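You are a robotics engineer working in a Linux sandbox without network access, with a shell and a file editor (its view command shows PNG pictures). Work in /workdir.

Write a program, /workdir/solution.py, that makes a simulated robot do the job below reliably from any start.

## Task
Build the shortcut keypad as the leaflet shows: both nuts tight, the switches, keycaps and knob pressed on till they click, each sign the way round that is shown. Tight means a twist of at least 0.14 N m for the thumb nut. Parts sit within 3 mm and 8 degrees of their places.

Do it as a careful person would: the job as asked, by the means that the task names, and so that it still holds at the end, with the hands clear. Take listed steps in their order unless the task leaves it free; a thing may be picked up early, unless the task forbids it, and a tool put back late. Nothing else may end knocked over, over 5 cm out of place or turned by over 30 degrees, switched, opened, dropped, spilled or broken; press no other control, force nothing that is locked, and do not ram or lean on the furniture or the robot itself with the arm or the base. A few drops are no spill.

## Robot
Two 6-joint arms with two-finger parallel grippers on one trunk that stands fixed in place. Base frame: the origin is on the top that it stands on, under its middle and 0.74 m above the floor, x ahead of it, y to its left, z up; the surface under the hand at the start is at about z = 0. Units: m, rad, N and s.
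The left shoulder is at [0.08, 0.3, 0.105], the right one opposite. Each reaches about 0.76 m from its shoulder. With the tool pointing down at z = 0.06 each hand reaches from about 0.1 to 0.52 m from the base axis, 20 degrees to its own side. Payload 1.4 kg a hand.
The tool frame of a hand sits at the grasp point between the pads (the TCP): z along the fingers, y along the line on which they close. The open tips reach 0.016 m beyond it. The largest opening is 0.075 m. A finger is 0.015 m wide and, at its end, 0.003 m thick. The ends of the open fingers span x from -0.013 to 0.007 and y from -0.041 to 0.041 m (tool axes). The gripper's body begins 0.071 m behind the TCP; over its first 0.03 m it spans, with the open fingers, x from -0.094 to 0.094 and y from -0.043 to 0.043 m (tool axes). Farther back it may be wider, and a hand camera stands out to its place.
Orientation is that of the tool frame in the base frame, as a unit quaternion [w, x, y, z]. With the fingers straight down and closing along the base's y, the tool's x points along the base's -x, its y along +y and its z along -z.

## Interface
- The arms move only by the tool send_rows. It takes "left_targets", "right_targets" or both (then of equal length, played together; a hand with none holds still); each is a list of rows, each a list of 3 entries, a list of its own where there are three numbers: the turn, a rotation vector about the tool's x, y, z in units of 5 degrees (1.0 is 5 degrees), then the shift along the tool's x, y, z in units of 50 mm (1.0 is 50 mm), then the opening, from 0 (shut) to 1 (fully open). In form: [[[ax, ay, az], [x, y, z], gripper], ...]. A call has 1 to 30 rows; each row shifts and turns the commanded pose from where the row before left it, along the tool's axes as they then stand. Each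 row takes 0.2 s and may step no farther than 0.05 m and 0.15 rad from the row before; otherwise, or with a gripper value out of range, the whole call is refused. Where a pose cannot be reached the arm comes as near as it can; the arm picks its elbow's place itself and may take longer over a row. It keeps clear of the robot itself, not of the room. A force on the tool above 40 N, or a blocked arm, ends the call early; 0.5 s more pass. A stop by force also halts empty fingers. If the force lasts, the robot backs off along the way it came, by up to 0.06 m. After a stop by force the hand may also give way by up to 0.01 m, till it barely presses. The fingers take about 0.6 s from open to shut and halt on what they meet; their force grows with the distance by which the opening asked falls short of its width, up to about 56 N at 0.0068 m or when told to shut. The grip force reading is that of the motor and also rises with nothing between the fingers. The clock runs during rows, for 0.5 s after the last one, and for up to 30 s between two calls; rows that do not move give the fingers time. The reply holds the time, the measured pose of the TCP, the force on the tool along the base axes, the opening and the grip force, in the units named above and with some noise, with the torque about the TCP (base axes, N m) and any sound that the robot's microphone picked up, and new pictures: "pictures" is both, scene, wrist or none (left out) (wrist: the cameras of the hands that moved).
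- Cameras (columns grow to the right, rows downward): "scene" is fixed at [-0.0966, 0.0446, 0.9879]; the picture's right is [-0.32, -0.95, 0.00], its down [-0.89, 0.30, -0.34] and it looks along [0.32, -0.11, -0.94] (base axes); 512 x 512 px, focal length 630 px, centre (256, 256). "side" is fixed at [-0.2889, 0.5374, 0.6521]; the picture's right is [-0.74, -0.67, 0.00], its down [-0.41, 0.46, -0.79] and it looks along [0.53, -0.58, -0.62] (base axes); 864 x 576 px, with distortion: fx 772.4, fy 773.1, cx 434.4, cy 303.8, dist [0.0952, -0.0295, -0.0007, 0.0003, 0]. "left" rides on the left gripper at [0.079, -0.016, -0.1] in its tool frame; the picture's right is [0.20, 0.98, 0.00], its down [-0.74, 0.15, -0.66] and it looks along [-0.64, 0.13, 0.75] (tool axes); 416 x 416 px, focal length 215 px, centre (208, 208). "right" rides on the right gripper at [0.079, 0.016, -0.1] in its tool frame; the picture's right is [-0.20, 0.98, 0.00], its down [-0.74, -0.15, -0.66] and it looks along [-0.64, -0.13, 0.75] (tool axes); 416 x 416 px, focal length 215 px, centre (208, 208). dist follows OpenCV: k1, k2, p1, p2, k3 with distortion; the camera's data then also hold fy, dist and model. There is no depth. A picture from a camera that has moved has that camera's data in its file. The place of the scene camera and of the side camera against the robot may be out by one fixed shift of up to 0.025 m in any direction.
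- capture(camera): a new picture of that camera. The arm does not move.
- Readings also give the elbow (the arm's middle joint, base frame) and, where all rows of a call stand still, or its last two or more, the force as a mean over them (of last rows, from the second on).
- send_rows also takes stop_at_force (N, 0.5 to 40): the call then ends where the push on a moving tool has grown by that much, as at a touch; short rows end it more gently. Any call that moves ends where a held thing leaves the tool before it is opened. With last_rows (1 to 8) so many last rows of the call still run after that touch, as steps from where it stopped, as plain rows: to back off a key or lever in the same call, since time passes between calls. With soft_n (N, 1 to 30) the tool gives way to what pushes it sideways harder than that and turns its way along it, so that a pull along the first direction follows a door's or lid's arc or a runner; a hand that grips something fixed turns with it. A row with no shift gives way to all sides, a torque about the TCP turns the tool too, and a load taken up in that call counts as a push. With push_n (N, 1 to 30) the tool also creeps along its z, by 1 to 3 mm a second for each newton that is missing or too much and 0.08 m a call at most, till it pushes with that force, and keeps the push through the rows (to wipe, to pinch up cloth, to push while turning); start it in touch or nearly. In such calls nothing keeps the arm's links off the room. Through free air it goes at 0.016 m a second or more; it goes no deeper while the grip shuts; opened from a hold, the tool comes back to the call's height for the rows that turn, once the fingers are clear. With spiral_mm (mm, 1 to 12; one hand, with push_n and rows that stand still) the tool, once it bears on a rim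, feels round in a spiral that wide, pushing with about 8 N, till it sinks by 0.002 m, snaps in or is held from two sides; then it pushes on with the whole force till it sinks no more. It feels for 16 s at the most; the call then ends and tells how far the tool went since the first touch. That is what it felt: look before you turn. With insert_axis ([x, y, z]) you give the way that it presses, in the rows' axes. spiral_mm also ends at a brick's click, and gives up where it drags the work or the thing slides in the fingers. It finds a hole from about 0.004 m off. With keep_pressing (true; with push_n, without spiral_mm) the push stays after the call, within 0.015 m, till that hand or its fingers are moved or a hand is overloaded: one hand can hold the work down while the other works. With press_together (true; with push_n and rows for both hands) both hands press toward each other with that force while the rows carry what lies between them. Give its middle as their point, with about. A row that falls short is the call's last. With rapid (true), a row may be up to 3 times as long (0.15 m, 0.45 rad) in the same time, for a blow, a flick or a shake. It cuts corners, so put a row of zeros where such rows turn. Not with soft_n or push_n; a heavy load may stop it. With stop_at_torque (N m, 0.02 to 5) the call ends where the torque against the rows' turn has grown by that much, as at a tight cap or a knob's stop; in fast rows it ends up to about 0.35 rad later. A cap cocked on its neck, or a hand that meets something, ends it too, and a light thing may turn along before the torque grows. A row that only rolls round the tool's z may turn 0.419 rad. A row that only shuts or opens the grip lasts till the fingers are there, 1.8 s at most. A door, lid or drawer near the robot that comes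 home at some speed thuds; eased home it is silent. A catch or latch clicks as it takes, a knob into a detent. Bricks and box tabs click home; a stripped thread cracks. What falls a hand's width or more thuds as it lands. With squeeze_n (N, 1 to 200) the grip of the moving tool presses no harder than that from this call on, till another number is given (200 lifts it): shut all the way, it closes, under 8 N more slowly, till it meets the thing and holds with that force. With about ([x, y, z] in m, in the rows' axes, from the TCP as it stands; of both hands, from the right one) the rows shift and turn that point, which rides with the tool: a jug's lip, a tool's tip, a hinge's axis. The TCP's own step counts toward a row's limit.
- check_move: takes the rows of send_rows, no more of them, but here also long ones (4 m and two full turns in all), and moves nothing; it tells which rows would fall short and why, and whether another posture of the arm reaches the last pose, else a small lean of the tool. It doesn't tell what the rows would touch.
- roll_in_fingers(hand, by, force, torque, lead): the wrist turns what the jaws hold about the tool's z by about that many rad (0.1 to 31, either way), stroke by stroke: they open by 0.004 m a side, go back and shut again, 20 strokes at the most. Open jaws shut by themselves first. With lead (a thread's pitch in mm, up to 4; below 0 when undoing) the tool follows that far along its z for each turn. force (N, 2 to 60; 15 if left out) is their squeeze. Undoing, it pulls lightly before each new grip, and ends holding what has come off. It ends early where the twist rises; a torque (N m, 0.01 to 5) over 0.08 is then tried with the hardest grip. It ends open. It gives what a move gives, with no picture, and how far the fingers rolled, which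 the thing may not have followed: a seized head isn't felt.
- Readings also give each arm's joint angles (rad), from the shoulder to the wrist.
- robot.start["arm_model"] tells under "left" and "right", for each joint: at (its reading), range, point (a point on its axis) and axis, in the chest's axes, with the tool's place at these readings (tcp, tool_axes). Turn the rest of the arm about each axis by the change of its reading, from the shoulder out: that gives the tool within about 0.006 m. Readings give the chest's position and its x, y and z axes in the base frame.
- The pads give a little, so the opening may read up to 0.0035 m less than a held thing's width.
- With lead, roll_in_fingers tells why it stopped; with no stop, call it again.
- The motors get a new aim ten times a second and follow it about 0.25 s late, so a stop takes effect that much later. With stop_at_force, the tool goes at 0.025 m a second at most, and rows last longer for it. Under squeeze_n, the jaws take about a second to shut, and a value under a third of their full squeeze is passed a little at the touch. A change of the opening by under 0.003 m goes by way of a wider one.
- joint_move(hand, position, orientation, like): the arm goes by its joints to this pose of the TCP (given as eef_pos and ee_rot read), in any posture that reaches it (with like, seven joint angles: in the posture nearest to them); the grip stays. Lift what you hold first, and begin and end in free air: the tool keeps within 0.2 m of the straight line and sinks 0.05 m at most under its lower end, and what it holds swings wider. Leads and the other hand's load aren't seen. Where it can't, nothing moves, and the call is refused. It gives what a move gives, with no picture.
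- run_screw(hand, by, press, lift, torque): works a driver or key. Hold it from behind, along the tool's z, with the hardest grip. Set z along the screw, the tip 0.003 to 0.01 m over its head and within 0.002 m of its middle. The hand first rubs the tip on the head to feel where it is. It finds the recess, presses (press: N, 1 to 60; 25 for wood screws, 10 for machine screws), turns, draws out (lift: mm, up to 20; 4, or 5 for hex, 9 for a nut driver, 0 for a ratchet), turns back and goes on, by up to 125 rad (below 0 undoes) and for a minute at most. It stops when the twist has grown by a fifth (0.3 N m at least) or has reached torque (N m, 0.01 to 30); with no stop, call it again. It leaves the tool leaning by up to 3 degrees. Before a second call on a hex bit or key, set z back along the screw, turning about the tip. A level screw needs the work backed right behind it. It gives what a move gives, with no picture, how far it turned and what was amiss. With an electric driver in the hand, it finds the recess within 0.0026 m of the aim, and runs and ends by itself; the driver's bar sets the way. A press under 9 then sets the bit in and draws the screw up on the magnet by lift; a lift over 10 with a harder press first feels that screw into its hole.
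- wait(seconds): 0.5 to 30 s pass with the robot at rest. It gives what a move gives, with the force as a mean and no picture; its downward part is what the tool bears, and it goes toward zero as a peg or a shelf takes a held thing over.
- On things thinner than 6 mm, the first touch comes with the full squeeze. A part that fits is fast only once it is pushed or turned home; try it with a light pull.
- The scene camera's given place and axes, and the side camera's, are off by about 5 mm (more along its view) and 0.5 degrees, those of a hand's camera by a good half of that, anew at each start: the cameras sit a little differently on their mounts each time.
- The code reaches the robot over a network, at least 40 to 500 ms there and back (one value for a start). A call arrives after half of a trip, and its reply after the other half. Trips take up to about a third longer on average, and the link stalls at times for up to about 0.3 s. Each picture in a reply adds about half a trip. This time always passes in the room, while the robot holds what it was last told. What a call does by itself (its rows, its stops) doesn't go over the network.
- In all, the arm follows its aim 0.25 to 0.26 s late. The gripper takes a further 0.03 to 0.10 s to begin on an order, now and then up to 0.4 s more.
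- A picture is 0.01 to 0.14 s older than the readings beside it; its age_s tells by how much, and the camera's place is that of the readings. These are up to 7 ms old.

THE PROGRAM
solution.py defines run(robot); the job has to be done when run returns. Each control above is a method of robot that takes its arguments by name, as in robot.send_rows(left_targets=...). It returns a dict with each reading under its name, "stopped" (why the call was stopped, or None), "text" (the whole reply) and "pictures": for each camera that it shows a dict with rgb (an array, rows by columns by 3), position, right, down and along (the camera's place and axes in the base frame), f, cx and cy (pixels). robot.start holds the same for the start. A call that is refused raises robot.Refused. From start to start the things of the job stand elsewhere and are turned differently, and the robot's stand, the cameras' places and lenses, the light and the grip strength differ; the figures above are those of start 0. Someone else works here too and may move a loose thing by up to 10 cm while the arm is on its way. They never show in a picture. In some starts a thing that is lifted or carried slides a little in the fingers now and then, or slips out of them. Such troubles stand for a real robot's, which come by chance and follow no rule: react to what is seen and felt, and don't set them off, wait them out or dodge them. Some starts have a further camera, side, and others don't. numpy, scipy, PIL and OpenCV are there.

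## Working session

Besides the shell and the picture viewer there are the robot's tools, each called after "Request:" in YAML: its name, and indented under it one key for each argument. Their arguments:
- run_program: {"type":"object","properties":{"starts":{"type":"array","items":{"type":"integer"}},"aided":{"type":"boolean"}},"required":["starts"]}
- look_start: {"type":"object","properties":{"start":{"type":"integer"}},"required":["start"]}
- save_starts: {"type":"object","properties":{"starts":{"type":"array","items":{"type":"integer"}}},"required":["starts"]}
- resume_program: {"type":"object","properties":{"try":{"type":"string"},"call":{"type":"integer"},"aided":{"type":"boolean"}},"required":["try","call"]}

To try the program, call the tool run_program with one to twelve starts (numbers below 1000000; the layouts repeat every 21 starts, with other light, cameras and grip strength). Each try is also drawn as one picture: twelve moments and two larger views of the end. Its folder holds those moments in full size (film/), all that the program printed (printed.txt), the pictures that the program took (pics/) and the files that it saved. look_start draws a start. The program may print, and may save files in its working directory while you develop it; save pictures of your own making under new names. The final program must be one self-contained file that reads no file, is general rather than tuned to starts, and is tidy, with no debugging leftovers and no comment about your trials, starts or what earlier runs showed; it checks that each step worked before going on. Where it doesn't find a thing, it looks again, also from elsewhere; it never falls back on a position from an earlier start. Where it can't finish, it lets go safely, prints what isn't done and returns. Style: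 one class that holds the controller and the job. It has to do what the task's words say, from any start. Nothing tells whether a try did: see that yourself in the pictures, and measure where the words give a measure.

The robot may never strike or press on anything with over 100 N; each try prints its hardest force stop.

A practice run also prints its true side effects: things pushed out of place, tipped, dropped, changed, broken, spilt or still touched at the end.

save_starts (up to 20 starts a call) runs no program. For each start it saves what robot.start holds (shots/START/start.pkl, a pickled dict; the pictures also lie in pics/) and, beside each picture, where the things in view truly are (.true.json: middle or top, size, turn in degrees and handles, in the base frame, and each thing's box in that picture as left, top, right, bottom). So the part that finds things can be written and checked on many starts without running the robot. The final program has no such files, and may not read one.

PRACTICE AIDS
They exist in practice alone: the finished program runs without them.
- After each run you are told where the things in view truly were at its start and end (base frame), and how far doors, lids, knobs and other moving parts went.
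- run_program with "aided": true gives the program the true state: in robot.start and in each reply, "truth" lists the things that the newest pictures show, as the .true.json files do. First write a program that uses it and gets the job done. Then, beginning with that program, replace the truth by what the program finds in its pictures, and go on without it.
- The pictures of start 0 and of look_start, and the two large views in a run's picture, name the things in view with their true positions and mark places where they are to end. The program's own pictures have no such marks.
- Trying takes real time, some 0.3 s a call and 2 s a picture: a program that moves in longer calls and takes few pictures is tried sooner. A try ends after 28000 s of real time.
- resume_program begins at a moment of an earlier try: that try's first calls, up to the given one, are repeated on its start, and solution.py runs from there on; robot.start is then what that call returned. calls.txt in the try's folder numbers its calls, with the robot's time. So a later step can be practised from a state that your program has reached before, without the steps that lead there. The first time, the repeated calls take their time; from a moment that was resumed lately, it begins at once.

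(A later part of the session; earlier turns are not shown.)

```bash
cd /workdir && cat src/15_shapes.py src/30_camera.py
```

```text
def oblong(length, width, z=0.0, x=0.0, y=0.0, corner=0.0):
    """The corners of a rectangle, which may be cut off."""
    a, b = length / 2, width / 2
    half = [[a, corner - b], [a, b - corner], [a - corner, b], [corner - a, b]] if corner else [[a, -b], [a, b]]
    return np.array([[x + sign * u, y + sign * v, z] for sign in (1, -1) for u, v in half])


def circle(diameter, z=0.0, x=0.0, count=24):
    angles = np.arange(count) * 2 * np.pi / count
    return np.c_[x + diameter / 2 * np.cos(angles), diameter / 2 * np.sin(angles), np.full(count, z)]


def drawn(corners, step=1.5, facing=1):
    """The edges of a flat figure that faces up or down.  Each row holds a point, the edge's direction and two
    normals; the point shows where just one of these faces the camera."""
    corners = np.vstack([corners, corners[0]])
    points, tangents = edge_points(corners, np.ceil(norm(np.diff(corners, axis=0), axis=1) / step).astype(int))
    return np.c_[points * MM, tangents, np.tile([0, 0, facing, 0, 0, -1], (len(points), 1))]


def solid(*rings, step=1.5):
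    """The edges of the convex body round these corners; each one shows only where it is on the outline."""
    hull, rows = ConvexHull(np.vstack(rings)), []
    normals = hull.equations[:, :3]
    for face, corner in np.ndindex(hull.neighbors.shape):
        other, ends = hull.neighbors[face, corner], hull.points[np.delete(hull.simplices[face], corner)]
        if other > face and normals[face] @ normals[other] < 0.999:
            points, tangents = edge_points(ends, [int(np.ceil(norm(ends[1] - ends[0]) / step))])
            rows.append(np.c_[points * MM, tangents, np.tile(np.r_[normals[face], normals[other]], (len(points), 1))])
    return np.vstack(rows)


def sign(*halves, upright=False):
    """The edges of a keycap's sign, from one half of each of its figures."""
    figures = [np.array(half + [(x, -y) for x, y in half[::-1] if y]) for half in halves]
    return [drawn(np.c_[figure[:, ::-1] if upright else figure, [10.2] * len(figure)], 1.2) for figure in figures]


def part(name, kind, *colours, x=0.0, marks=()):
    """A part, with x as its place along the keypad.  Its frame lies in the middle of its underside."""
    forms = [Record(kind=kind, shape=np.vstack([*kind.edges, *marks])),
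             *(Record(kind=lying, shape=np.vstack(lying.edges)) for lying in kind.tumbled)]
    return Record(name=name, colours=np.array(colours), x=x * MM, forms=forms, **vars(forms[0]),
                  pose=None, origin=None, slot=None, done=False, upset=False, turned=0.0, tried=[])


def likeness(colours, wanted):
    """How like one of the wanted colours these are, from 0 to 1.  Light changes much but the hue, and that too
    where it overexposes the picture."""
    colours, best = np.float32(colours).clip(0), np.inf
    hues = np.complex64(np.exp(2j * np.pi / 3 * np.arange(3)))
    chroma, shade = colours @ hues, np.log(colours.mean(-1) + 20)
    for colour, gain in itertools.product(wanted, (1, 1.3, 1.65)):
        exposed = np.minimum(gain * colour, 255)
        own = exposed @ hues
        change = (chroma - own) * np.exp(-1j * np.angle(own))
        best = np.minimum(best, (change.real / (20 + 0.6 * abs(own))) ** 2 + (change.imag / (18 + 0.12 * abs(own))) ** 2
                          + ((shade - np.log(exposed.mean() + 20)) / 0.85) ** 2 + (np.log(gain) / 0.8) ** 2)
    return 1 / (1 + best ** 2)


def kind(size, turns, edges, patch=None, force=3, dip=0.0, upright=True, **lengths):
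    """What parts of a kind share.  So many turns leave it the same, and its patch has the part's colour.

    handle, width: where along it the fingers hold it, and how far apart.
    floor, tips: how far above its underside the fingers come down beside it, and where they grip.
    entry, seat: the height of its underside where it first meets the keypad, and where it ends.
    lead, dip: where along it that first meeting is, and by what angle that end is lowered for it.
    lever: how far from there a wrong turn matters.
    """
    low, high = np.array(size).T * MM
    patch = np.array(patch or size).T * MM
    lengths = dict.fromkeys(['handle', 'floor', 'entry', 'seat', 'lead', 'lever'], 0) | lengths
    return Record(middle=(low + high) / 2, half=(high - low) / 2, top=high[2], turns=turns, edges=edges,
                  patch=Record(middle=patch.mean(0), half=(patch[1] - patch[0]) / 2), long=high[0] > 0.1,
                  force=force, dip=dip, upright=upright, tumbled=[],
                  **{name: length * MM for name, length in lengths.items()})


def tumbled(upright, angle, *edges):
    """The kind that a part belongs to when it has rolled over by so many degrees, with its top toward x."""
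    shape = np.vstack(edges).reshape(-1, 4, 3)
    flat = abs(shape[:, 2:, 2]).min(1) == 1
    shape = shape @ turn([0, angle * DEG, 0]).T
    shape[flat, 3] = [0, 0, -1]
    low, high = shape[:, 0].min(0), shape[:, 0].max(0)
    shape[:, 0] -= [(low[0] + high[0]) / 2, 0, low[2]]
    turns = 1 if angle < 180 else upright.turns and 4
    return kind(block(*(high - low) / MM), turns, [shape.reshape(-1, 12)], upright=False,
                width=upright.width / MM, tips=1.5)


def block(length, width, height):
    return [(-length / 2, length / 2), (-width / 2, width / 2), (0, height)]


SLOTS = [-60, -36, -12, 12, 36, 60]
STUDS = [-95, 95]
BASE = kind([(-113, 113), (-45, 29), (0, 12)], 1,
            [solid(oblong(222, 72, 3, y=-8), oblong(224.7, 74, 12.7, y=-8), step=6),
             drawn(np.array([[-112, -31, 13.2], [112, -31, 13.2]]), 12),
             *(solid(circle(13, 14.5, x, 16), circle(13, 18, x, 16), step=2) for x in STUDS),
             *(solid(circle(5.2, 19, x, 12), circle(5.2, 36.2, x, 12)) for x in STUDS)],
            patch=[(-113, 113), (-44, -31), (0, 12)])
BOARD = kind(block(210, 44, 2), 1,
             [solid(oblong(209.8, 43.8, 0), oblong(209.8, 43.8, 2), step=5),
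              *(drawn(oblong(4.5, 2.8, 2, x, 13), 2.5) for x in SLOTS),
              *(drawn(oblong(2.8, 2.8, 2, x)) for x in SLOTS[:5]),
              solid(oblong(11.3, 11.3, 2, SLOTS[5]), oblong(11.3, 11.3, 8.8, SLOTS[5]), step=2),
              solid(circle(6, 9, SLOTS[5], 12), circle(6, 18, SLOTS[5], 12), step=2),
              *(drawn(circle(13, 3.5, x, 16), 4) for x in STUDS)],
             handle=SLOTS[5], width=11.3, tips=3, floor=2, entry=37, seat=18, force=5,
             lead=STUDS[1], dip=1.5 * DEG, lever=50)
PLATE = kind(block(214, 48, 4), 2,
             [drawn(oblong(214, 48, 4, corner=2), 5),
              *(drawn(oblong(14.2, 14.2, 4, x), 4) for x in SLOTS),
              *(drawn(circle(5.8, 4, x, 8), 4) for x in STUDS)],
             width=48, tips=-4, entry=37, seat=21, force=6, lever=107)
NUT = kind(block(21, 21, 13), 0,
           [solid(circle(21.5, 3.3), circle(21.5, 12.8), step=3), drawn(circle(5.4, 12.8, 0, 8), 4)],
           width=21.5, tips=4, entry=37, seat=29.7)
SWITCH = kind(block(15, 15, 16), 4,
              [solid(oblong(13.4, 13.4), oblong(15.8, 15.8, 8.5), oblong(12.3, 12.3, 12), step=2)],
              width=15.5, tips=6.2, entry=25, seat=19.7, force=11, lever=7.5)
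CAP = kind(block(17.5, 17.5, 11), 1,
           [solid(oblong(18.5, 18.5, corner=1), oblong(15.5, 15.5, 10, corner=1), step=2)],
           width=18, tips=3, entry=35.3, seat=31.5, force=4, lever=9)
KNOB = kind(block(21, 21, 17), 0, [solid(circle(21.2), circle(21, 15.8), step=3)],
            width=21, tips=5, entry=36, seat=26, force=12)
NUT.tumbled = [tumbled(NUT, angle, *NUT.edges) for angle in (90, 180)]
SWITCH.tumbled = [tumbled(SWITCH, 90, *SWITCH.edges)]
CAP.tumbled = [tumbled(CAP, angle, *CAP.edges) for angle in (98.5, 180)]
KNOB.tumbled = [tumbled(KNOB, angle, *KNOB.edges) for angle in (90, 180)]
MAST = solid(circle(100, 0, count=32), circle(100, 42, count=32), step=5)


def leaflet():
    """The parts in the order in which they are put together.  The middle switch is the first of the switches,
    as it sets the plate right for the others."""
    brass = (122, 102, 33), (230, 200, 105)
    return [part('base', BASE, (160, 118, 88)),
            part('board', BOARD, (66, 136, 86)),
            part('plate', PLATE, (190, 198, 205)),
            part('first nut', NUT, *brass, x=STUDS[0]),
            part('second nut', NUT, *brass, x=STUDS[1]),
            part('yellow switch', SWITCH, (218, 196, 58), x=SLOTS[2]),
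            part('blue switch', SWITCH, (52, 101, 180), x=SLOTS[1]),
            part('red switch', SWITCH, (173, 57, 52), x=SLOTS[0]),
            part('green switch', SWITCH, (55, 126, 70), x=SLOTS[3]),
            part('brown switch', SWITCH, (115, 83, 61), x=SLOTS[4]),
            part('teal keycap', CAP, (70, 156, 155), x=SLOTS[0],
                 marks=sign([(-4.2, 3.7), (-2.2, 3.7)], [(-2.6, 0), (3.9, 3.9)])),
            part('orange keycap', CAP, (233, 141, 60), x=SLOTS[1], marks=sign([(-2.5, 3.4), (3.9, 0)])),
            part('purple keycap', CAP, (135, 105, 186), x=SLOTS[2],
                 marks=sign([(-5.1, 3.8), (0.2, 0)], [(-0.4, 3.8), (5.2, 0)])),
            part('pink keycap', CAP, (236, 164, 194), x=SLOTS[3],
                 marks=sign([(-3.8, 1.5), (-1.2, 1.5), (2.8, 4.2)])),
            part('cream keycap', CAP, (210, 210, 196), x=SLOTS[4],
                 marks=sign([(-3.7, 4.2), (-2.3, 4.2)], [(-0.6, 4.1), (4.2, 0)], upright=True)),
            part('knob', KNOB, (34, 36, 40), x=SLOTS[5])]

    # ------------------------------------------------------------------ pictures

    def make_view(self, arm):
        view = Record(arm=arm, image=np.asarray(self.reply['pictures'][arm.name]['rgb'], np.float32),
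                      joints=arm.link.copy(), gap=arm.gap)
        self.place_view(view)
        return view

    def place_view(self, view):
        """Works out where a picture was taken from, and which of its pixels the gripper leaves free."""
        arm = view.arm
        view.tool = self.tool(arm, view.joints)
        view.camera = view.tool @ twist(arm.errors[3]) @ arm.mount
        view.free = np.zeros(view.image.shape[:2], np.uint8)
        view.free[3:int(0.69 * len(view.free)), 3:-3] = 1
        for side, pair in itertools.product((-1, 1), zip(FINGER_SECTIONS, FINGER_SECTIONS[1:])):
            corners = [[x, side * (view.gap / 2 + y), z] for z, low, high, thick in pair
                       for x in (low - MM, high + MM) for y in (-0.6 * MM, thick + MM)]
            self.cover(view, carry(view.tool, np.array(corners) + [0, 0, MM]))

    @staticmethod
    def project(view, points):
        seen = carry(inv(view.camera), points) @ view.arm.lens.T
        return seen[..., :2] / np.maximum(seen[..., 2:], 1e-3)

    def cover(self, view, points):
        hull = cv2.convexHull(self.project(view, points).clip(-2000, 2000).astype(np.float32))
        cv2.fillConvexPoly(view.free, hull.round().astype(np.int32), 0)

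    @staticmethod
    def flatten(view, plane, size, pixel):
        """The picture as if seen from straight above a plane (rows along y), and each pixel's worth."""
        width, height = size
        to_plane = np.array([[pixel, 0, -pixel * (width - 1) / 2], [0, pixel, -pixel * (height - 1) / 2],
                             [0, 0, 0], [0, 0, 1]])
        to_camera = (inv(view.camera) @ plane @ to_plane)[:3]
        warp = view.arm.lens @ to_camera
        image = cv2.warpPerspective(view.image, warp, size, flags=cv2.WARP_INVERSE_MAP | cv2.INTER_CUBIC)
        free = cv2.warpPerspective(view.free, warp, size, flags=cv2.WARP_INVERSE_MAP | cv2.INTER_NEAREST)
        columns, rows = np.arange(width, dtype=np.float32), np.arange(height, dtype=np.float32)[:, None]
        x, y, z = (a * columns + b * rows + c for a, b, c in to_camera.astype(np.float32))
        distance = np.sqrt(x * x + y * y + z * z)
        above = (inv(plane) @ view.camera)[2, 3]
        return image, free * (z > 0) * (distance < 0.45) * np.float32(above * 0.25 ** 2) / distance ** 3

    def find_edges(self, view, points, tangents, reach):
        """For points of a model: how far off the best edge lies, along which normal, and how clear it is."""
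        pixels = self.project(view, points)
        along = unit(self.project(view, points + 1e-4 * tangents) - pixels)
        normals = np.c_[along[:, 1], -along[:, 0]]
        offsets = np.arange(-reach - 1, reach + 1.01, 0.25)
        grid = pixels[:, None] + normals[:, None] * offsets[:, None]
        profile = sum(cv2.remap(view.image, (grid + shift * along[:, None]).astype(np.float32), None,
                                cv2.INTER_CUBIC) for shift in (-0.8, 0, 0.8)) / 3
        slope, offsets = norm(profile[:, 4:] - profile[:, :-4], axis=2), offsets[3:-3]
        before, middle, after = slope[:, :-2], slope[:, 1:-1], slope[:, 2:]
        merit = (middle >= before) * (middle > after) * np.sqrt(middle) * np.exp(-0.5 * (offsets / reach) ** 2)
        best = np.arange(len(points)), merit.argmax(1)
        fraction = (before - after)[best] / np.minimum((before - 2 * middle + after)[best], -1e-6) / 2
        weight = (merit[best] > 0) * middle[best] / (middle[best] + 10)
        return offsets[best[1]] + 0.25 * fraction.clip(-1, 1), normals, weight

    def visible(self, view, shape, poses):
        """The pixels of a shape's edge points at these poses, and which of them the camera can see."""
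        pixels = self.project(view, carry(poses, shape[:, :3])).clip(0, len(view.free) - 1)
        column, row = np.moveaxis(pixels.round().astype(int), -1, 0)
        sight = (inv(poses) @ view.camera)[..., None, :3, 3] - shape[:, :3]
        outline = (sight * shape[:, 6:9]).sum(-1) * (sight * shape[:, 9:]).sum(-1) < 0
        return pixels, outline & (view.free[row, column] > 0)

    def score(self, views, shape, poses, blur=1.0):
        """How well a shape's edges lie on the pictures' edges at each of the poses, from 0 to 1."""
        total, count = 0.0, 0.05 * len(shape)
        for view in views:
            smooth = cv2.GaussianBlur(view.image, (0, 0), blur) * blur
            pixels, seen = self.visible(view, shape, poses)
            along = unit(self.project(view, carry(poses, shape[:, :3] + 1e-4 * shape[:, 3:6])) - pixels)
            down, right = (cv2.remap(slope, pixels.astype(np.float32), None, cv2.INTER_LINEAR)
                           for slope in np.gradient(smooth, axis=(0, 1)))
            across = norm(right * along[..., 1:] - down * along[..., :1], axis=-1)
            aslant = norm(right * along[..., :1] + down * along[..., 1:], axis=-1)
            total = total + (seen * np.sqrt(across / (across + 2 * aslant + 4))).sum(-1)
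            count = count + seen.sum(-1)
        return (total / count) ** 2

    def search(self, views, shape, poses, spread, blur=1.0):
        """Fits a shape from the best of many rough poses; gives the pose and its score."""
        scores = np.concatenate([self.score(views, shape, part, blur)
                                 for part in np.array_split(poses, len(poses) // 2000 + 1)])
        fits = np.array([self.track(views, shape, poses[i], spread, (3, 2, 1.5, 1.5)) for i in np.argsort(-scores)[:3]])
        scores = self.score(views, shape, fits, 0.7)
        return fits[scores.argmax()], scores.max()

    def track(self, views, shape, pose, spread, reaches):
        """Fits a shape's edges to the pictures.  The spread (mm and degrees, in the shape's frame) says how
        far the pose may be off."""
        spread = np.asarray(spread) * np.repeat([MM, DEG], 3)
        change = np.zeros(6)
        for reach in reaches:
            slopes, offsets, weights, now = [], [], [], pose @ twist(change * spread)
            for view in views:
                seen = self.visible(view, shape, now)[1]
                if seen.sum() < 4:
                    continue
                offset, normals, weight = self.find_edges(
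                    view, carry(now, shape[seen, :3]), shape[seen, 3:6] @ now[:3, :3].T, reach)
                nudged = pose @ twist((change + 1e-3 * np.eye(7, 6, -1)) * spread)
                moved = (self.project(view, carry(nudged, shape[seen, :3])) * normals).sum(-1)
                slopes.append((moved[1:] - moved[0]).T / 1e-3)
                offsets.append(offset)
                weights.append(weight)
            if not slopes:
                return pose
            slope, offset, weight = np.vstack(slopes), np.concatenate(offsets), np.concatenate(weights)
            step, scale = np.zeros(6), 0.25 * reach
            for _ in range(4):
                trust = weight / (scale ** 2 + (offset - slope @ step) ** 2)
                step = np.linalg.solve(slope.T @ (slope * trust[:, None]) + np.eye(6),
                                       slope.T @ (trust * offset) - change)
            change = change + step
        return pose @ twist(change * spread)

    # ------------------------------------------------------------------ calibration

    def calibrate_mount(self, arm):
        """Finds the camera's place on the hand from the open fingers, which all its pictures have in common."""
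        views = [view for view in self.views if view.arm is arm]
        still = Record(arm=arm, image=np.median([view.image for view in views], 0), camera=arm.mount,
                       free=np.ones_like(views[0].free))
        edges = [edge_points((corners + [0, FULL_GAP / 2, 0]) * [1, side * arm.side, 1], [10, 8, 2, 3, 14])
                 for side, corners in zip((-1, 1), FINGERS)]
        points, tangents = (np.vstack(part) for part in zip(*edges))
        seen = inv(arm.mount)
        shape = np.c_[carry(seen, points), tangents @ seen[:3, :3].T, np.tile(FLAT, (len(points), 1))]
        shifts = level(*grid(span(4.5, 0.75), span(4.5, 0.75), span(12, 1.5)) * MM)
        pose = self.search([still], shape, arm.mount @ shifts, [1, 1, 3, 0.2, 0.2, 0.2], 1.5)[0]
        arm.mount = arm.mount @ inv(pose) @ arm.mount

    def match_features(self):
        """Pairs of rays from two pictures that point at the same bit of the table or of what lies on it."""
        sift = cv2.SIFT_create(600, contrastThreshold=0.008)
        found, matches = [], []
        for view in self.views:
            middle = view.camera[:2, 3] + 0.1 * view.camera[:2, 2]
            image, worth = self.flatten(view, level(*middle), (560, 560), MM)
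            grey = cv2.cvtColor(image, cv2.COLOR_RGB2GRAY).clip(0, 255).astype(np.uint8)
            mask = cv2.erode((worth > 0.2).astype(np.uint8), np.ones((15, 15)), borderValue=0)
            keys = list({key.pt: key for key in sift.detect(grey, mask) if key.size < 16}.values())
            for key in keys:
                key.angle = 0
            keys, looks = sift.compute(grey, keys)
            if len(keys) > 2:
                places = middle + (np.array([key.pt for key in keys]) - 279.75) * MM
                rays = carry(inv(view.camera), np.c_[places, np.zeros(len(keys))])
                found.append((view, places, rays, np.sqrt(looks / looks.sum(1, keepdims=True))))
        for (a, (_, places, rays, looks)), (b, other) in itertools.combinations(enumerate(found), 2):
            unlike = np.sqrt(np.maximum(2 - 2 * looks @ other[3].T, 0))
            unlike[abs(places[:, None] - other[1]).max(2) > 0.06] = 0.75
            partner, (best, second) = unlike.argmin(1), np.partition(unlike, 1, axis=1).T[:2]
            mutual = unlike.argmin(0)[partner] == np.arange(len(partner))
            for i in np.flatnonzero(mutual & (best < 0.8 * second) & (best < 0.5)):
                matches.append(((a, b), (rays[i], other[2][partner[i]])))
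        return [entry[0] for entry in found], *(np.array(part) for part in zip(*matches))

    def calibrate_arms(self):
        """Fits both arms' errors so that matched rays meet, the lowest on the table; gives the share that do."""
        views, pairs, rays = self.match_features()
        spread = np.array([ERROR_SPREAD] * 2)
        basis = np.diag(spread.ravel())[spread.ravel() > 0].reshape(-1, *spread.shape)
        state = np.zeros(len(basis))
        for scale in np.array([20, 16, 12, 8, 5, 3, 2, 1.5, 1, 1, 0.7, 0.7, 0.5, 0.5]) * MM:
            nudged = state + 1e-4 * np.eye(len(state) + 1, len(state), -1)
            errors = USUAL_ERRORS + np.tensordot(nudged, basis, 1)
            cameras = np.zeros((len(errors), len(views), 4, 4))
            for arm, own in zip(self.arms, np.moveaxis(errors[:, None], 2, 0)):
                index = [i for i, view in enumerate(views) if view.arm is arm]
                joints = np.array([views[i].joints for i in index])
                cameras[:, index] = self.tool(arm, joints, own) @ twist(own[..., 3, :]) @ arm.mount
            directions = np.einsum('...ij,...j', cameras[:, :, :3, :3][:, pairs], rays)
            slants, eyes = directions[..., :2] / directions[..., 2:], cameras[:, :, :3, 3][:, pairs]
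            hits = eyes[..., :2] - slants * eyes[..., 2:]
            apart, parallax = hits[:, :, 0] - hits[:, :, 1], unit(slants[:, :, 0] - slants[:, :, 1])
            misses = np.stack([(apart * parallax).sum(-1),
                               apart[..., 0] * parallax[..., 1] - apart[..., 1] * parallax[..., 0]], -1)
            sunk, aside = misses[0].T
            height = -sunk / (norm(slants[0, :, 0] - slants[0, :, 1], axis=1) + 1e-9)
            meet = (abs(height - 0.01) < 0.025 + 5 * scale) / (1 + (aside / scale) ** 2) ** 2
            cells = np.unique((hits[0, :, 0] // 0.02).clip(-99, 99) @ [1000, 1], return_inverse=True)[1]
            meet = meet / (1 + np.bincount(cells, meet)[cells] / 15)
            low = meet / (1 + (sunk / (scale * np.where(sunk > 0, 4, 1))) ** 2) ** 2
            weight = np.c_[low, meet].ravel() / max(scale / 2, 0.5 * MM) ** 2
            slope = (misses[1:] - misses[0]).reshape(len(state), -1).T / 1e-4
            state = state - np.linalg.solve(slope.T @ (slope * weight[:, None]) + np.eye(len(state)),
                                            slope.T @ (weight * misses[0].ravel()) + state)
        for arm, own in zip(self.arms, USUAL_ERRORS + np.tensordot(state, basis, 1)):
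            arm.errors = own
        return np.mean(abs(aside) < MM)

    def calibrate(self):
        """Works out the errors of arms and cameras from the survey; gives whether its pictures then agree."""
        for arm in self.arms:
            self.calibrate_mount(arm)
        for _ in range(2):
            for view in self.views:
                self.place_view(view)
            agreeing = self.calibrate_arms()
        for view in self.views:
            self.place_view(view)
        self.note('agreeing', agreeing)
        return agreeing > 0.25

    def survey(self):
        """Takes pictures of the table with both hands, and calibrates the arms on them."""
        for aside in (0, 0.1, -0.1):
            self.views = []
            for arm in self.arms:
                self.views.append(self.send(arm, [arm.aim], look=True))
                self.glide(arm, PARK)
            for arm in self.arms:
                for joints in np.array(SURVEY) - [aside, 0, 0, 0, 0, aside]:
                    self.views.append(self.glide(arm, joints, look=True))
                self.glide(arm, PARK)
            if self.calibrate():
                return
        raise Stuck('the pictures of the table do not agree with each other')
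```

```bash
cd /workdir && cat src/40_find.py src/50_plan.py
```

```text
    # ------------------------------------------------------------------ finding the parts

    def chart(self, views, middle, half, pixel, floor=0.0):
        """A map of what lies on a floor round a point, with the direction of its edges as a doubled angle."""
        size = tuple(int(2 * extent / pixel) for extent in np.broadcast_to(half, 2))
        total, edges, weight = 0.0, 0.0, 1e-12
        for view in views:
            image, worth = self.flatten(view, level(*middle, floor + 9 * MM), size, pixel)
            worth = cv2.erode(worth.astype(np.float32), np.ones((3, 3))) ** 4
            down, right = np.gradient(image, axis=(0, 1))
            field = ((down - 1j * right) ** 2).sum(2) / ((down ** 2 + right ** 2).sum(2) + 50)
            total, edges, weight = total + image * worth[..., None], edges + field * worth, weight + worth
        places = np.stack(np.meshgrid(*(pixel * (np.arange(n) - (n - 1) / 2) for n in size)), -1) + middle
        image, edges = (total / weight[..., None]).clip(0, 255).astype(np.uint8), edges / weight
        offsets = np.add.outer(1j * span(15 * MM, pixel), span(15 * MM, pixel))
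        ring = np.exp(-0.5 * ((abs(offsets) - 9.5 * MM) / (2.5 * MM)) ** 2 + 2j * np.angle(offsets))
        arcs = [ring * np.exp(6 * np.cos(np.angle(offsets) - angle * DEG)) for angle in range(0, 360, 45)]
        closed = np.sort([-correlate(edges, arc / abs(arc).sum()) for arc in arcs], 0)
        return Record(image=image, plain=cv2.medianBlur(image, 7), edges=edges, seen=weight > 1e-5, places=places,
                      pixel=pixel, floor=floor, spots=cv2.GaussianBlur(closed[:3].mean(0), (0, 0), 1))

    @staticmethod
    def peaks(response, chart, count):
        """The rows and columns of a map's highest peaks."""
        highest = maximum_filter(response, int(20 * MM / chart.pixel))
        rows, columns = np.nonzero((response == highest) & (response > 0) & chart.seen)
        best = np.argsort(-response[rows, columns])[:count]
        return rows[best], columns[best]

    def spot_small(self, thing, chart):
        """Rough poses where the map has the part's colour inside a small outline, and how closed that is."""
        free = ~self.taken(chart.places, thing, chart.floor > 0)
        best = self.peaks(chart.spots * likeness(chart.plain, thing.colours) * free - 0.04, chart, 5)
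        return zip(level(*chart.places[best].T, chart.floor), np.minimum(chart.spots[best] / 0.3, 1) ** 0.5)

    def spot_long(self, thing, chart):
        """Rough poses where the map has the part's colour and edges that run like its outline."""
        kind, alike = thing.kind, likeness(chart.image, thing.colours) * chart.seen
        x, y = np.meshgrid(*[span(0.135, chart.pixel)] * 2)
        yaws, responses = np.arange(0, 360 if kind is BASE else 180, 3) * DEG, []
        for yaw in yaws:
            own = np.stack([x, y], -1) @ turn([0, 0, yaw])[:2, :2]
            past = abs(own - kind.middle[:2]) - kind.half[:2]
            outline = np.exp(-0.5 * (past.max(2) / (3 * MM)) ** 2 + 2j * yaw) * np.where(past.argmax(2), 1, -2)
            outside = (abs(own - kind.patch.middle[:2]) - kind.patch.half[:2]).max(2)
            body = (outside < 0) - 0.5 * ((outside > 0) & (outside < kind.patch.half[1] / 2))
            responses.append(correlate(chart.edges, outline / abs(outline).sum()).clip(0)
                             * correlate(alike, body / body.sum()).clip(0))
        best = self.peaks(np.max(responses, 0), chart, 3)
        height = chart.floor + 5 * MM * (kind is not BASE)
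        return level(*chart.places[best].T, height, yaws[np.argmax(responses, 0)[best]])

    @staticmethod
    def under(places, thing):
        own = (places - thing.pose[:2, 3]) @ thing.pose[:2, :2]
        return (abs(own - thing.kind.middle[:2]) < thing.kind.half[:2] + 4 * MM).all(-1)

    def taken(self, places, sought, on_keypad=False):
        """Which places, on the table or on the keypad, belong to other parts or to the leaflet."""
        taken = ~self.under(places, self.base) if on_keypad else (places - self.rear[:2, 3]) @ self.rear[:2, 0] > 0
        for thing in self.things:
            if thing is not sought and thing.pose is not None and not (on_keypad and thing.kind.long):
                taken = taken | self.under(places, thing)
        return taken

    def best_views(self, views, point, count):
        worths = np.array([self.flatten(view, level(*point), (5, 5), 4 * MM)[1].min() for view in views])
        return [views[i] for i in np.argsort(-worths)[:count] if worths[i] > 0.3 * worths.max()]

    def examine_small(self, thing, views, rough, closed=1.0):
        """Fits a small part near a rough pose, also lying otherwise than thought if it may have tumbled.  The
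        fit tells how sure it is, from 0 to 1."""
        views, fits = self.best_views(views, rough[:3, 3], 3), [Record(sure=0.0)]
        for form in thing.forms[:None if thing.upset else 1] if views else []:
            x, y, yaw = grid(span(6, 1.5), span(6, 1.5), np.arange(0, 360 / (form.kind.turns or 360), 15))
            poses = level(rough[0, 3] + x * MM, rough[1, 3] + y * MM, rough[2, 3], yaw * DEG)
            found = [self.search([view], form.shape, poses, [2, 2, 0.5, 0.1, 0.1, 8]) for view in views]
            prior = closed * (1 if form.kind.upright else 0.85)
            sures = [prior * score * self.coloured(thing, form.kind, [view], pose)
                     for view, (pose, score) in zip(views, found)]
            fits.append(Record(**vars(form), sure=np.mean(sorted(sures)[-2:]), pose=found[np.argmax(sures)][0]))
        return max(fits, key=lambda fit: fit.sure)

    def examine_long(self, thing, views, rough):
        """The same for a long part, which may lie raised or aslant."""
        views = [view for view in views if self.visible(view, thing.shape, rough)[1].sum() > 40]
        views = sorted(views, key=lambda view: norm(view.camera[:3, 3] - rough[:3, 3]))[:4]
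        if not views:
            return Record(sure=0.0)
        flat = thing.kind is BASE
        x, y, z, yaw = grid(span(8, 2), span(8 if flat else 4, 2), [0] if flat else [-5, 0, 5], span(2, 2))
        spread = [3, 3, 1, 0.3, 0.3, 2] if flat else [3, 3, 4, 10, 3, 2]
        pose, score = self.search(views, thing.shape, rough @ level(x * MM, y * MM, z * MM, yaw * DEG), spread, 1.3)
        for pitch in (-24, 24) if not flat else ():
            other = self.search(views, thing.shape, pose @ level((pitch + span(2, 1)) * MM), spread)
            if other[1] > 1.05 * score:
                pose, score = other
                break
        return Record(sure=score * self.coloured(thing, thing.kind, views, pose), pose=pose)

    def coloured(self, thing, kind, views, pose):
        """How well the pictures show a part's colour where the part would be."""
        length, width = (kind.patch.half[:2] * 1.6 / MM).astype(int)
        plane = pose @ level(*kind.patch.middle[:2], min(kind.top, 9 * MM))
        patches = [self.flatten(view, plane, (length, width), MM) for view in views]
        colours = np.vstack([image[worth > 0] for image, worth in patches])
        return np.percentile(likeness(colours, thing.colours), 70) if len(colours) > 20 else 0.0

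    def find(self, thing, views, chart):
        """All that may be the part on a map.  What a hand has gone to in vain before counts for less."""
        if thing.kind.long:
            fits = [self.examine_long(thing, views, rough @ level(yaw=yaw))
                    for rough in self.spot_long(thing, chart) for yaw in (0, np.pi)[:1 + (thing.kind is BOARD)]]
        else:
            fits = [self.examine_small(thing, views, *spot) for spot in self.spot_small(thing, chart)]
        for fit, tool in itertools.product(fits, thing.tried):
            if fit.sure and norm((fit.pose - tool)[:2, 3]) < 15 * MM:
                fit.sure *= 0.88
        return [fit for fit in fits if fit.sure > (0.33 if thing.kind.long else 0.2)]

    def find_on_keypad(self, thing, views, pixel):
        """All that may be a dropped part on the keypad, where edges and colours easily mislead."""
        charts = [self.chart(views, self.base.pose[:2, 3], 0.16, pixel, floor * MM) for floor in (12, 25)]
        fits = [fit for chart in charts for fit in self.find(thing, views, chart)]
        for fit in fits:
            fit.sure *= 0.8
        return [fit for fit in fits if fit.sure > 0.24 and all(
            norm((fit.pose - other.pose)[:2, 3]) > 13 * MM for other in self.things[3:] if other.slot is not None)]

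    @staticmethod
    def adopt(thing, fits):
        """Takes the surest of the fits for a part; gives whether there is one."""
        if fits:
            vars(thing).update(vars(max(fits, key=lambda fit: fit.sure)))
        return bool(fits)

    def assign(self, things, options):
        """Gives each part one of its fits, so that no two share a place and all together are surest."""
        places = np.array([fit.pose[:2, 3] for fits in options for fit in fits]).reshape(-1, 2)
        places = [place for i, place in enumerate(places) if (norm(places[:i] - place, axis=1) > 14 * MM).all()]
        table = [[[fit for fit in fits if norm(fit.pose[:2, 3] - place) < 14 * MM] for place in places]
                 for fits in options]
        merits = [[max([fit.sure - 0.2 for fit in fits], default=0) for fits in row] for row in table]
        for row, column in zip(*linear_sum_assignment(merits, maximize=True)):
            self.adopt(things[row], table[row][column])

    def find_parts(self):
        """Finds what it can in the survey, and what else stands on the table."""
        wide = self.chart(self.views, *self.table, 3 * MM)
        self.find_robot()
        for thing in (self.plate, self.board, self.base):
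            if not self.adopt(thing, self.find(thing, self.views, wide)) and not self.locate(thing):
                raise Stuck('the %s is nowhere to be seen' % thing.name)
            if thing is self.plate:
                self.find_neighbours(wide)
        near = self.chart(self.views, *self.table, 1.5 * MM)
        self.assign(self.things[3:], [self.find(thing, self.views, near) for thing in self.things[3:]])
        grey = cv2.cvtColor(wide.image, cv2.COLOR_RGB2GRAY)
        known = maximum_filter(self.taken(wide.places, None), 3)
        self.clutter = cKDTree(wide.places[(grey < 0.72 * cv2.medianBlur(grey, 15)) & wide.seen & ~known])

    def find_robot(self):
        """Notes where the robot's mast and feet stand: as poses, half sizes and radii of rounded boxes."""
        views = [view for view in self.views if self.visible(view, MAST, np.eye(4))[1].sum() > 25]
        rough = level(*grid(span(21, 3), span(21, 3)) * MM)
        mast = self.search(views, MAST, rough, [3, 3, 1, 0.1, 0.1, 0.1], 1.3)[0]
        for height, radius in (0.05, 0.051), (0.1, 0.036), (0.4, 0.025):
            self.fixtures.append((mast, [0, 0, height], radius))
        for arm in self.arms:
            foot = twist(arm.errors[2]) @ level(*arm.points[0, :2])
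            self.fixtures += [(foot, [0.033, 0.1, 0.003], 0), (foot, [0, 0, 0.14], 0.04)]

    def find_neighbours(self, chart):
        """Notes the leaflet, which leans behind the plate, and the next kit, where this one's table ends."""
        white, (x, y) = chart.image.min(2).astype(np.float32), self.plate.pose[:2, 3]
        feet = level(*grid(x + np.arange(30, 130, 2) * MM, y, 0, span(14, 1) * DEG))
        lines = [carry(feet, grid(side * MM, span(0.18, 0.005), 0).T)[..., :2] for side in (5, -5)]
        beyond, before = (cv2.remap(white, np.float32((line - chart.places[0, 0]) / chart.pixel), None,
                                    cv2.INTER_LINEAR) for line in lines)
        self.rear = feet[np.median(beyond - before, 1).argmax()]
        self.table = (0.26, y + 0.06), (0.32, 0.45)
        self.fixtures += [(self.rear @ twist([0, 0, 0, 0, 0.5, 0]) @ level(0.05, 0, 0.15), [0.05, 0.27, 0.17], 0),
                          (level(0.36, y - 0.75), [0.16, 0.36, 0.06], 0), (level(0.36, y - 0.9), [0.16, 0.36, 0.11], 0)]

    def locate(self, thing):
        """Looks for a part again: round where it was, then all over the table, then from other places.  One
        that has been dropped may also lie on the keypad."""
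        rounds = [(self.views, self.table, aside) for aside in (0.12, -0.2)]
        if thing.pose is not None:
            middle = thing.pose[:2, 3]
            offs = [norm(view.camera[:2, 3] + 0.06 * view.camera[:2, 2] - middle) for view in self.views]
            rounds.insert(0, ([self.views[i] for i in np.argsort(offs)[:5]], (middle, 0.14 + thing.kind.half[0]), 0))
        pixel = (3 if thing.kind.long else 1.5) * MM
        if thing.upset:
            vars(thing).update(vars(thing.forms[0]))
        for earlier, area, aside in rounds:
            views = [self.travel(view.arm, view.joints - [aside, 0, 0, 0, 0, aside], look=True)
                     for view in self.views if view in earlier]
            fits = self.find(thing, views, self.chart(views, *area, pixel))
            if thing.upset and all(fit.sure < 0.3 for fit in fits):
                fits += self.find_on_keypad(thing, views, pixel)
            if self.adopt(thing, fits):
                self.note('located', thing.name, thing.sure, thing.pose[:3, 3] / MM, [form.kind for form in thing.forms].index(thing.kind))
                return True
        thing.pose = None
        return False

    def confirm(self, thing, view):
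        """Finds a part in a close picture, near where it was; of its equal poses, keeps the nearest."""
        examine = self.examine_long if thing.kind.long else self.examine_small
        fit, before = examine(thing, [view], thing.pose), heading(thing.pose)
        self.note('confirm', thing.name, fit.sure, (getattr(fit, 'pose', thing.pose) - thing.pose)[:3, 3] / MM, [form.kind for form in thing.forms].index(getattr(fit, 'kind', thing.kind)), view, getattr(fit, 'shape', thing.shape), getattr(fit, 'pose', thing.pose))
        if fit.sure < (0.26 if thing.kind.long else 0.18):
            return False
        self.adopt(thing, [fit])
        step = 2 * np.pi / (thing.kind.turns or 1000)
        thing.pose = fit.pose @ level(yaw=step * round(wrap(before - heading(fit.pose)) / step))
        return True

    # ------------------------------------------------------------------ planning

    @staticmethod
    def hand_points(gap):
        """Points on the fingers, the four corners of each tip first, and on the gripper's body."""
        heights = np.array([15.2, 8, 0, -8, -17, -32, -48, -68]) * MM
        sections = np.transpose([np.interp(-heights, -FINGER_SECTIONS[:, 0], column) for column in FINGER_SECTIONS.T])
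        fingers = [[x, side * (gap / 2 + y), z] for z, low, high, thick in sections
                   for x in (low, high) for y in (0, thick) for side in (-1, 1)]
        return np.vstack([fingers, grid(span(0.09, 0.03), span(0.04, 0.02), [-0.071, -0.1]).T])

    @staticmethod
    def outside(past):
        """The distance from a box of points that lie so far past each of its sides; negative inside."""
        return norm(past.clip(0), axis=-1) + past.max(-1).clip(None, 0)

    def crowding(self, points, ignored=None, margin=6 * MM):
        """By how many mm sets of points come too near to things, summed over the things."""
        boxes = [(thing.pose @ level(*thing.kind.middle), thing.kind.half, 0) for thing in self.things
                 if thing is not ignored and thing.pose is not None]
        low = points[..., 2] < 0.02
        nearest = np.ones(low.shape)
        nearest[low] = np.hypot(self.clutter.query(points[low][:, :2], distance_upper_bound=margin)[0],
                                (points[low][:, 2] - 0.01).clip(0))
        total = 0.5 * (margin - nearest.min(-1)).clip(0)
        for pose, half, radius in boxes + self.fixtures:
            near = (abs(points - pose[:3, 3]) < abs(pose[:3, :3]) @ half + radius + margin).all(-1)
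            past, distance = abs(carry(inv(pose), points[near])) - half, np.ones(near.shape)
            past = np.c_[self.outside(past[:, :2]) - radius, past[:, 2]]
            distance[near] = self.outside(past)
            total = total + (margin - distance.min(-1)).clip(0)
        return total / MM

    def allowed(self, arm, path):
        """Whether the robot would reach all these joint aims in a row."""
        return 'every row is in reach' in self.command(self.robot.check_move, arm, path)['text']

    @staticmethod
    def hub(joints):
        """Joints of an upright hand at an easy distance from its shoulder, turned like these."""
        return np.r_[np.clip(joints[0], -1.0, 1.0), PARK[1:5], joints[5]]

    def make_way(self, arm):
        """Parks the other arm."""
        if self.busy not in (None, arm):
            self.travel(self.busy, PARK)

    def way(self, arm, start, end):
        """Joints to pass between two raised poses, at an easy distance from the shoulder if things are in the way."""
        points = self.hand_points(max(arm.gap, arm.opening * FULL_GAP))
        if arm.load:
            kind = arm.load.kind
            points = np.vstack([points, carry(arm.hold, grid(*map(span, kind.half, kind.half)).T + kind.middle)])
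        first, last = self.hub(start), self.hub(end)
        ways = [[start, *middle, end] for middle in ([], [first], [last], [first, last])]
        sweeps = [np.vstack([np.linspace(a, b, 9) for a, b in zip(way, way[1:])]) for way in ways]
        costs = [self.crowding(carry(self.tool(arm, sweep), points), arm.load, 0.015).max() + len(way)
                 for way, sweep in zip(ways, sweeps)]
        return next((ways[i] for i in np.argsort(costs) if self.allowed(arm, sweeps[i])), ways[-1])

    def travel(self, arm, joints, **options):
        """Goes up, across and down again; where the robot stops short, it goes on from there."""
        self.make_way(arm)
        self.busy = arm
        start, end = (self.above(arm, pose, max(CRUISE - pose[2, 3], 0))[0]
                      for pose in self.tool(arm, np.array([arm.link, joints])))
        for _ in range(3):
            way = self.way(arm, start, end)
            stops = [stop for stop, before in zip(way, [arm.link] + way)
                     if min(abs(stop - before).max(), abs(stop - joints).max()) > 0.02]
            view = self.send(arm, self.route(arm, stops + [joints]), **options)
            if abs(arm.link - joints).max() < 0.1:
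                self.busy = None if joints is PARK else arm
                break
            start = arm.link + 0.15 * (self.hub(arm.link) - arm.link)
        return view

    def grasps(self, kind):
        """Ways to hold a part: the tool's poses in the part's frame, before and after the grip has set the part
        straight between the pads, how awkward each is, and which will do to mount it or to roll it upright."""
        if kind is PLATE:
            yaw, pitch, roll, along = grid([0, 180], span(30, 15), span(18, 6), [0, -20, 20])
        else:
            yaws = np.arange(0, 360, 180 if not kind.upright else 90 if kind.long else 15)
            yaws = yaws[(yaws % 90 != 45) | (kind.turns == 0)]
            yaw, pitch, roll, along = grid(yaws, span(36, 12), span(12, 12), 0)
        square = np.round(yaw / 90) * 90 if kind.turns else yaw
        plain = (roll == 0) & (abs(pitch) <= 15 * kind.long) & (yaw == square)
        height = np.where(plain | kind.long, kind.tips, 1.5 * MM)
        shift = kind.handle - (along + 20 * (kind is PLATE)) * MM * np.cos(yaw * DEG)
        poses = []
        for spun, tipped in (yaw, roll), (square, roll * (kind is PLATE)):
            lean = frame(turn(np.outer(pitch, [0, DEG, 0])) @ turn(np.outer(tipped, [DEG, 0, 0])), [0, 0, 0])
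            spin = level(yaw=spun * DEG) @ DOWN @ lean @ level(-PAD, 0, 4 * MM - TIP)
            tips = carry(spin, self.hand_points(kind.width)[:8])[..., 2].reshape(-1, 4, 2).min(1)
            poses.append(level(shift, 0, height - (tips.max(1) if kind is PLATE else tips.min(1))) @ spin)
        blind = (kind is BOARD) * (1 - np.cos(yaw * DEG))
        awkward = (abs(pitch) / 12) ** 1.3 + abs(roll) / 4 + abs(along) / 15 + abs(yaw - square) / 12 + blind
        return *poses, awkward, np.flatnonzero(plain if kind.upright else poses[1][:, 0, 2] < -0.5)

    def effort(self, arm, thing, tools, opening):
        """What speaks against these poses of the tool; infinite where they are out of reach."""
        joints, reached = self.solve(arm, tools, 0.05)
        effort, joints, tools = np.full(reached.shape, np.inf), joints[reached], tools[reached]
        if reached.any():
            room = np.minimum(joints - arm.limits[:, 0], arm.limits[:, 1] - joints).min(-1)
            points = carry(tools, self.hand_points(thing.kind.width + opening))
            crowded = self.crowding(points, thing) + (0.02 - points[:, 64:, 2].min(1)).clip(0) / MM
            cramped = (0.2 - norm(tools[:, :2, 3] - arm.points[0, :2], axis=-1)).clip(0) * 20
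            stretched = 8 * (1.2 - joints[:, 2]).clip(0)
            effort[reached] = 0.6 * crowded + 4 * (0.2 - room).clip(0) + cramped + stretched + 0.2 * abs(joints[:, 0])
        return effort

    def targets(self, thing):
        """The equally good poses of a part on the keypad; for a tumbled one, poses on the table from which it
        topples the rest of a quarter turn."""
        kind = thing.kind
        if not kind.upright:
            tipped = twist([0, 0, 0, 0, -ROLL, 0]) @ level(*-kind.middle)
            return self.free_spots(thing) @ level(z=-carry(tipped, thing.shape[:, :3])[:, 2].min()) @ tipped
        turns = kind.turns or 12
        return self.base.pose @ level(thing.x, 0, kind.seat, np.arange(turns) * 2 * np.pi / turns)

    def free_spots(self, thing):
        """Poses on the open table where a part can be put down to take a new grip."""
        poses = level(*grid(np.arange(0.14, 0.4, 0.02), span(0.4, 0.02), 0, np.arange(0, 360, 45) * DEG))
        outline = grid(*(span(half + 0.012, 0.018) for half in thing.kind.half[:2]), 0.005).T
        costs = self.crowding(carry(poses, outline), thing, 0.025) + 40 * norm(poses[:, :2, 3] - [0.28, 0], axis=1)
        chosen = []
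        for pose in poses[np.argsort(costs)]:
            if len(chosen) < 24 and all(norm(pose - other) > 0.07 for other in chosen):
                chosen.append(pose)
        return np.array(chosen)

    def plan(self, thing):
        """Chooses the arm, the grip and where to bring a part: to the keypad, or first to a free spot."""
        before, after, awkward, plain = self.grasps(thing.kind)
        for tool in thing.tried:
            awkward = awkward + 4 * (norm((thing.pose @ before - tool) * [1, 1, 1, 30], axis=(1, 2)) < 0.25)
        targets, direct, picks, places, verdicts = self.targets(thing), [], [], [], {}
        for arm in self.arms:
            if abs(arm.gap - thing.kind.width - OPENING - 2 * MM) > 5.5 * MM:
                self.grip(arm, thing.kind.width + OPENING)
            tools = targets[:, None] @ after[plain]
            placing = sum(self.effort(arm, thing, level(z=rise) @ tools, 6 * MM)
                          for rise in (0, thing.kind.entry - thing.kind.seat))
            if thing.kind in (SWITCH, CAP, KNOB):
                placing += 25 * abs(tools[..., :3, 1] @ self.base.pose[:3, 0])
            picking = self.effort(arm, thing, thing.pose @ before, OPENING) + awkward
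            swings = abs(wrap(heading(targets) - heading(thing.pose))) * (0.7 if thing.kind.long else 0.1)
            direct += [(picking[i] + costs.min(), arm, i, targets[costs.argmin()], thing.kind.upright)
                       for i, costs in zip(plain, placing.T + swings)]
            picks.append(picking)
            places.append(placing.min(0) + awkward[plain])

        def staged():
            spots = self.free_spots(thing)
            onward = np.min([self.effort(arm, thing, spots[:, None] @ after[plain], OPENING) + placing
                             for arm, placing in zip(self.arms, places)], (0, 2))
            if thing.kind is PLATE:
                spots = spots @ frame(inv(levelled(thing.pose))[:3, :3] @ thing.pose[:3, :3],
                                      [0, 0, PLATE.half[1] * abs(thing.pose[2, 1])])
            for arm, picking in zip(self.arms, picks):
                usable = np.flatnonzero(picking < np.inf)
                staging = self.effort(arm, thing, spots @ after[usable, None], 6 * MM) + onward
                yield from ((picking[i] + 4 + costs.min(), arm, i, spots[costs.argmin()], False)
                            for i, costs in zip(usable, staging))

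        for limit, more in (4 + np.min(picks) + np.min(places), list), (np.inf, staged):
            options = [(cost + 2 * (10 - margin), margin * MM, *option)
                       for cost, *option in [*direct, *more()] for margin in (10, 6, 2)]
            for cost, margin, arm, i, goal, final in sorted(options, key=lambda option: option[0]):
                if (cost < limit and self.in_reach(arm, thing.pose @ before[i], verdicts, margin)
                        and self.in_reach(arm, goal @ after[i], verdicts, 5 * MM)):
                    self.note('plan', thing.name, thing.kind.upright, arm.name, final, cost, awkward[i], len(verdicts), margin / MM, goal[:2, 3] / MM)
                    return Record(arm=arm, grasp=before[i], hold=inv(after[i]), goal=goal, final=final, margin=margin)
        raise Stuck('no hand can reach the %s' % thing.name)

    def in_reach(self, arm, tool, verdicts, margin):
        """Asks the robot whether it would come down to a pose, and a margin past it, without meeting itself."""
        key = arm.name, tool.tobytes(), margin
        if key not in verdicts:
            self.make_way(arm)
            hover = backed(tool, HOVER)
            around = np.array([[0, 0, -3], [2, 0, -1], [0, 2, -1], [-2, 0, -1], [0, -2, -1]]) * margin / 2
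            poses = [at_height(hover, max(CRUISE, hover[2, 3])), hover, backed(tool, HOVER / 2), *level(*around.T) @ tool]
            joints, reached = self.above(arm, np.array(poses))
            hub = self.hub(joints[0])
            path = np.vstack([np.linspace(arm.aim, hub, 4)[1:], np.linspace(hub, joints[0], 5)[1:-1], joints])
            verdicts[key] = reached.all() and self.solve(arm, tool, 0.015)[1] and self.allowed(arm, path)
        return verdicts[key]
```

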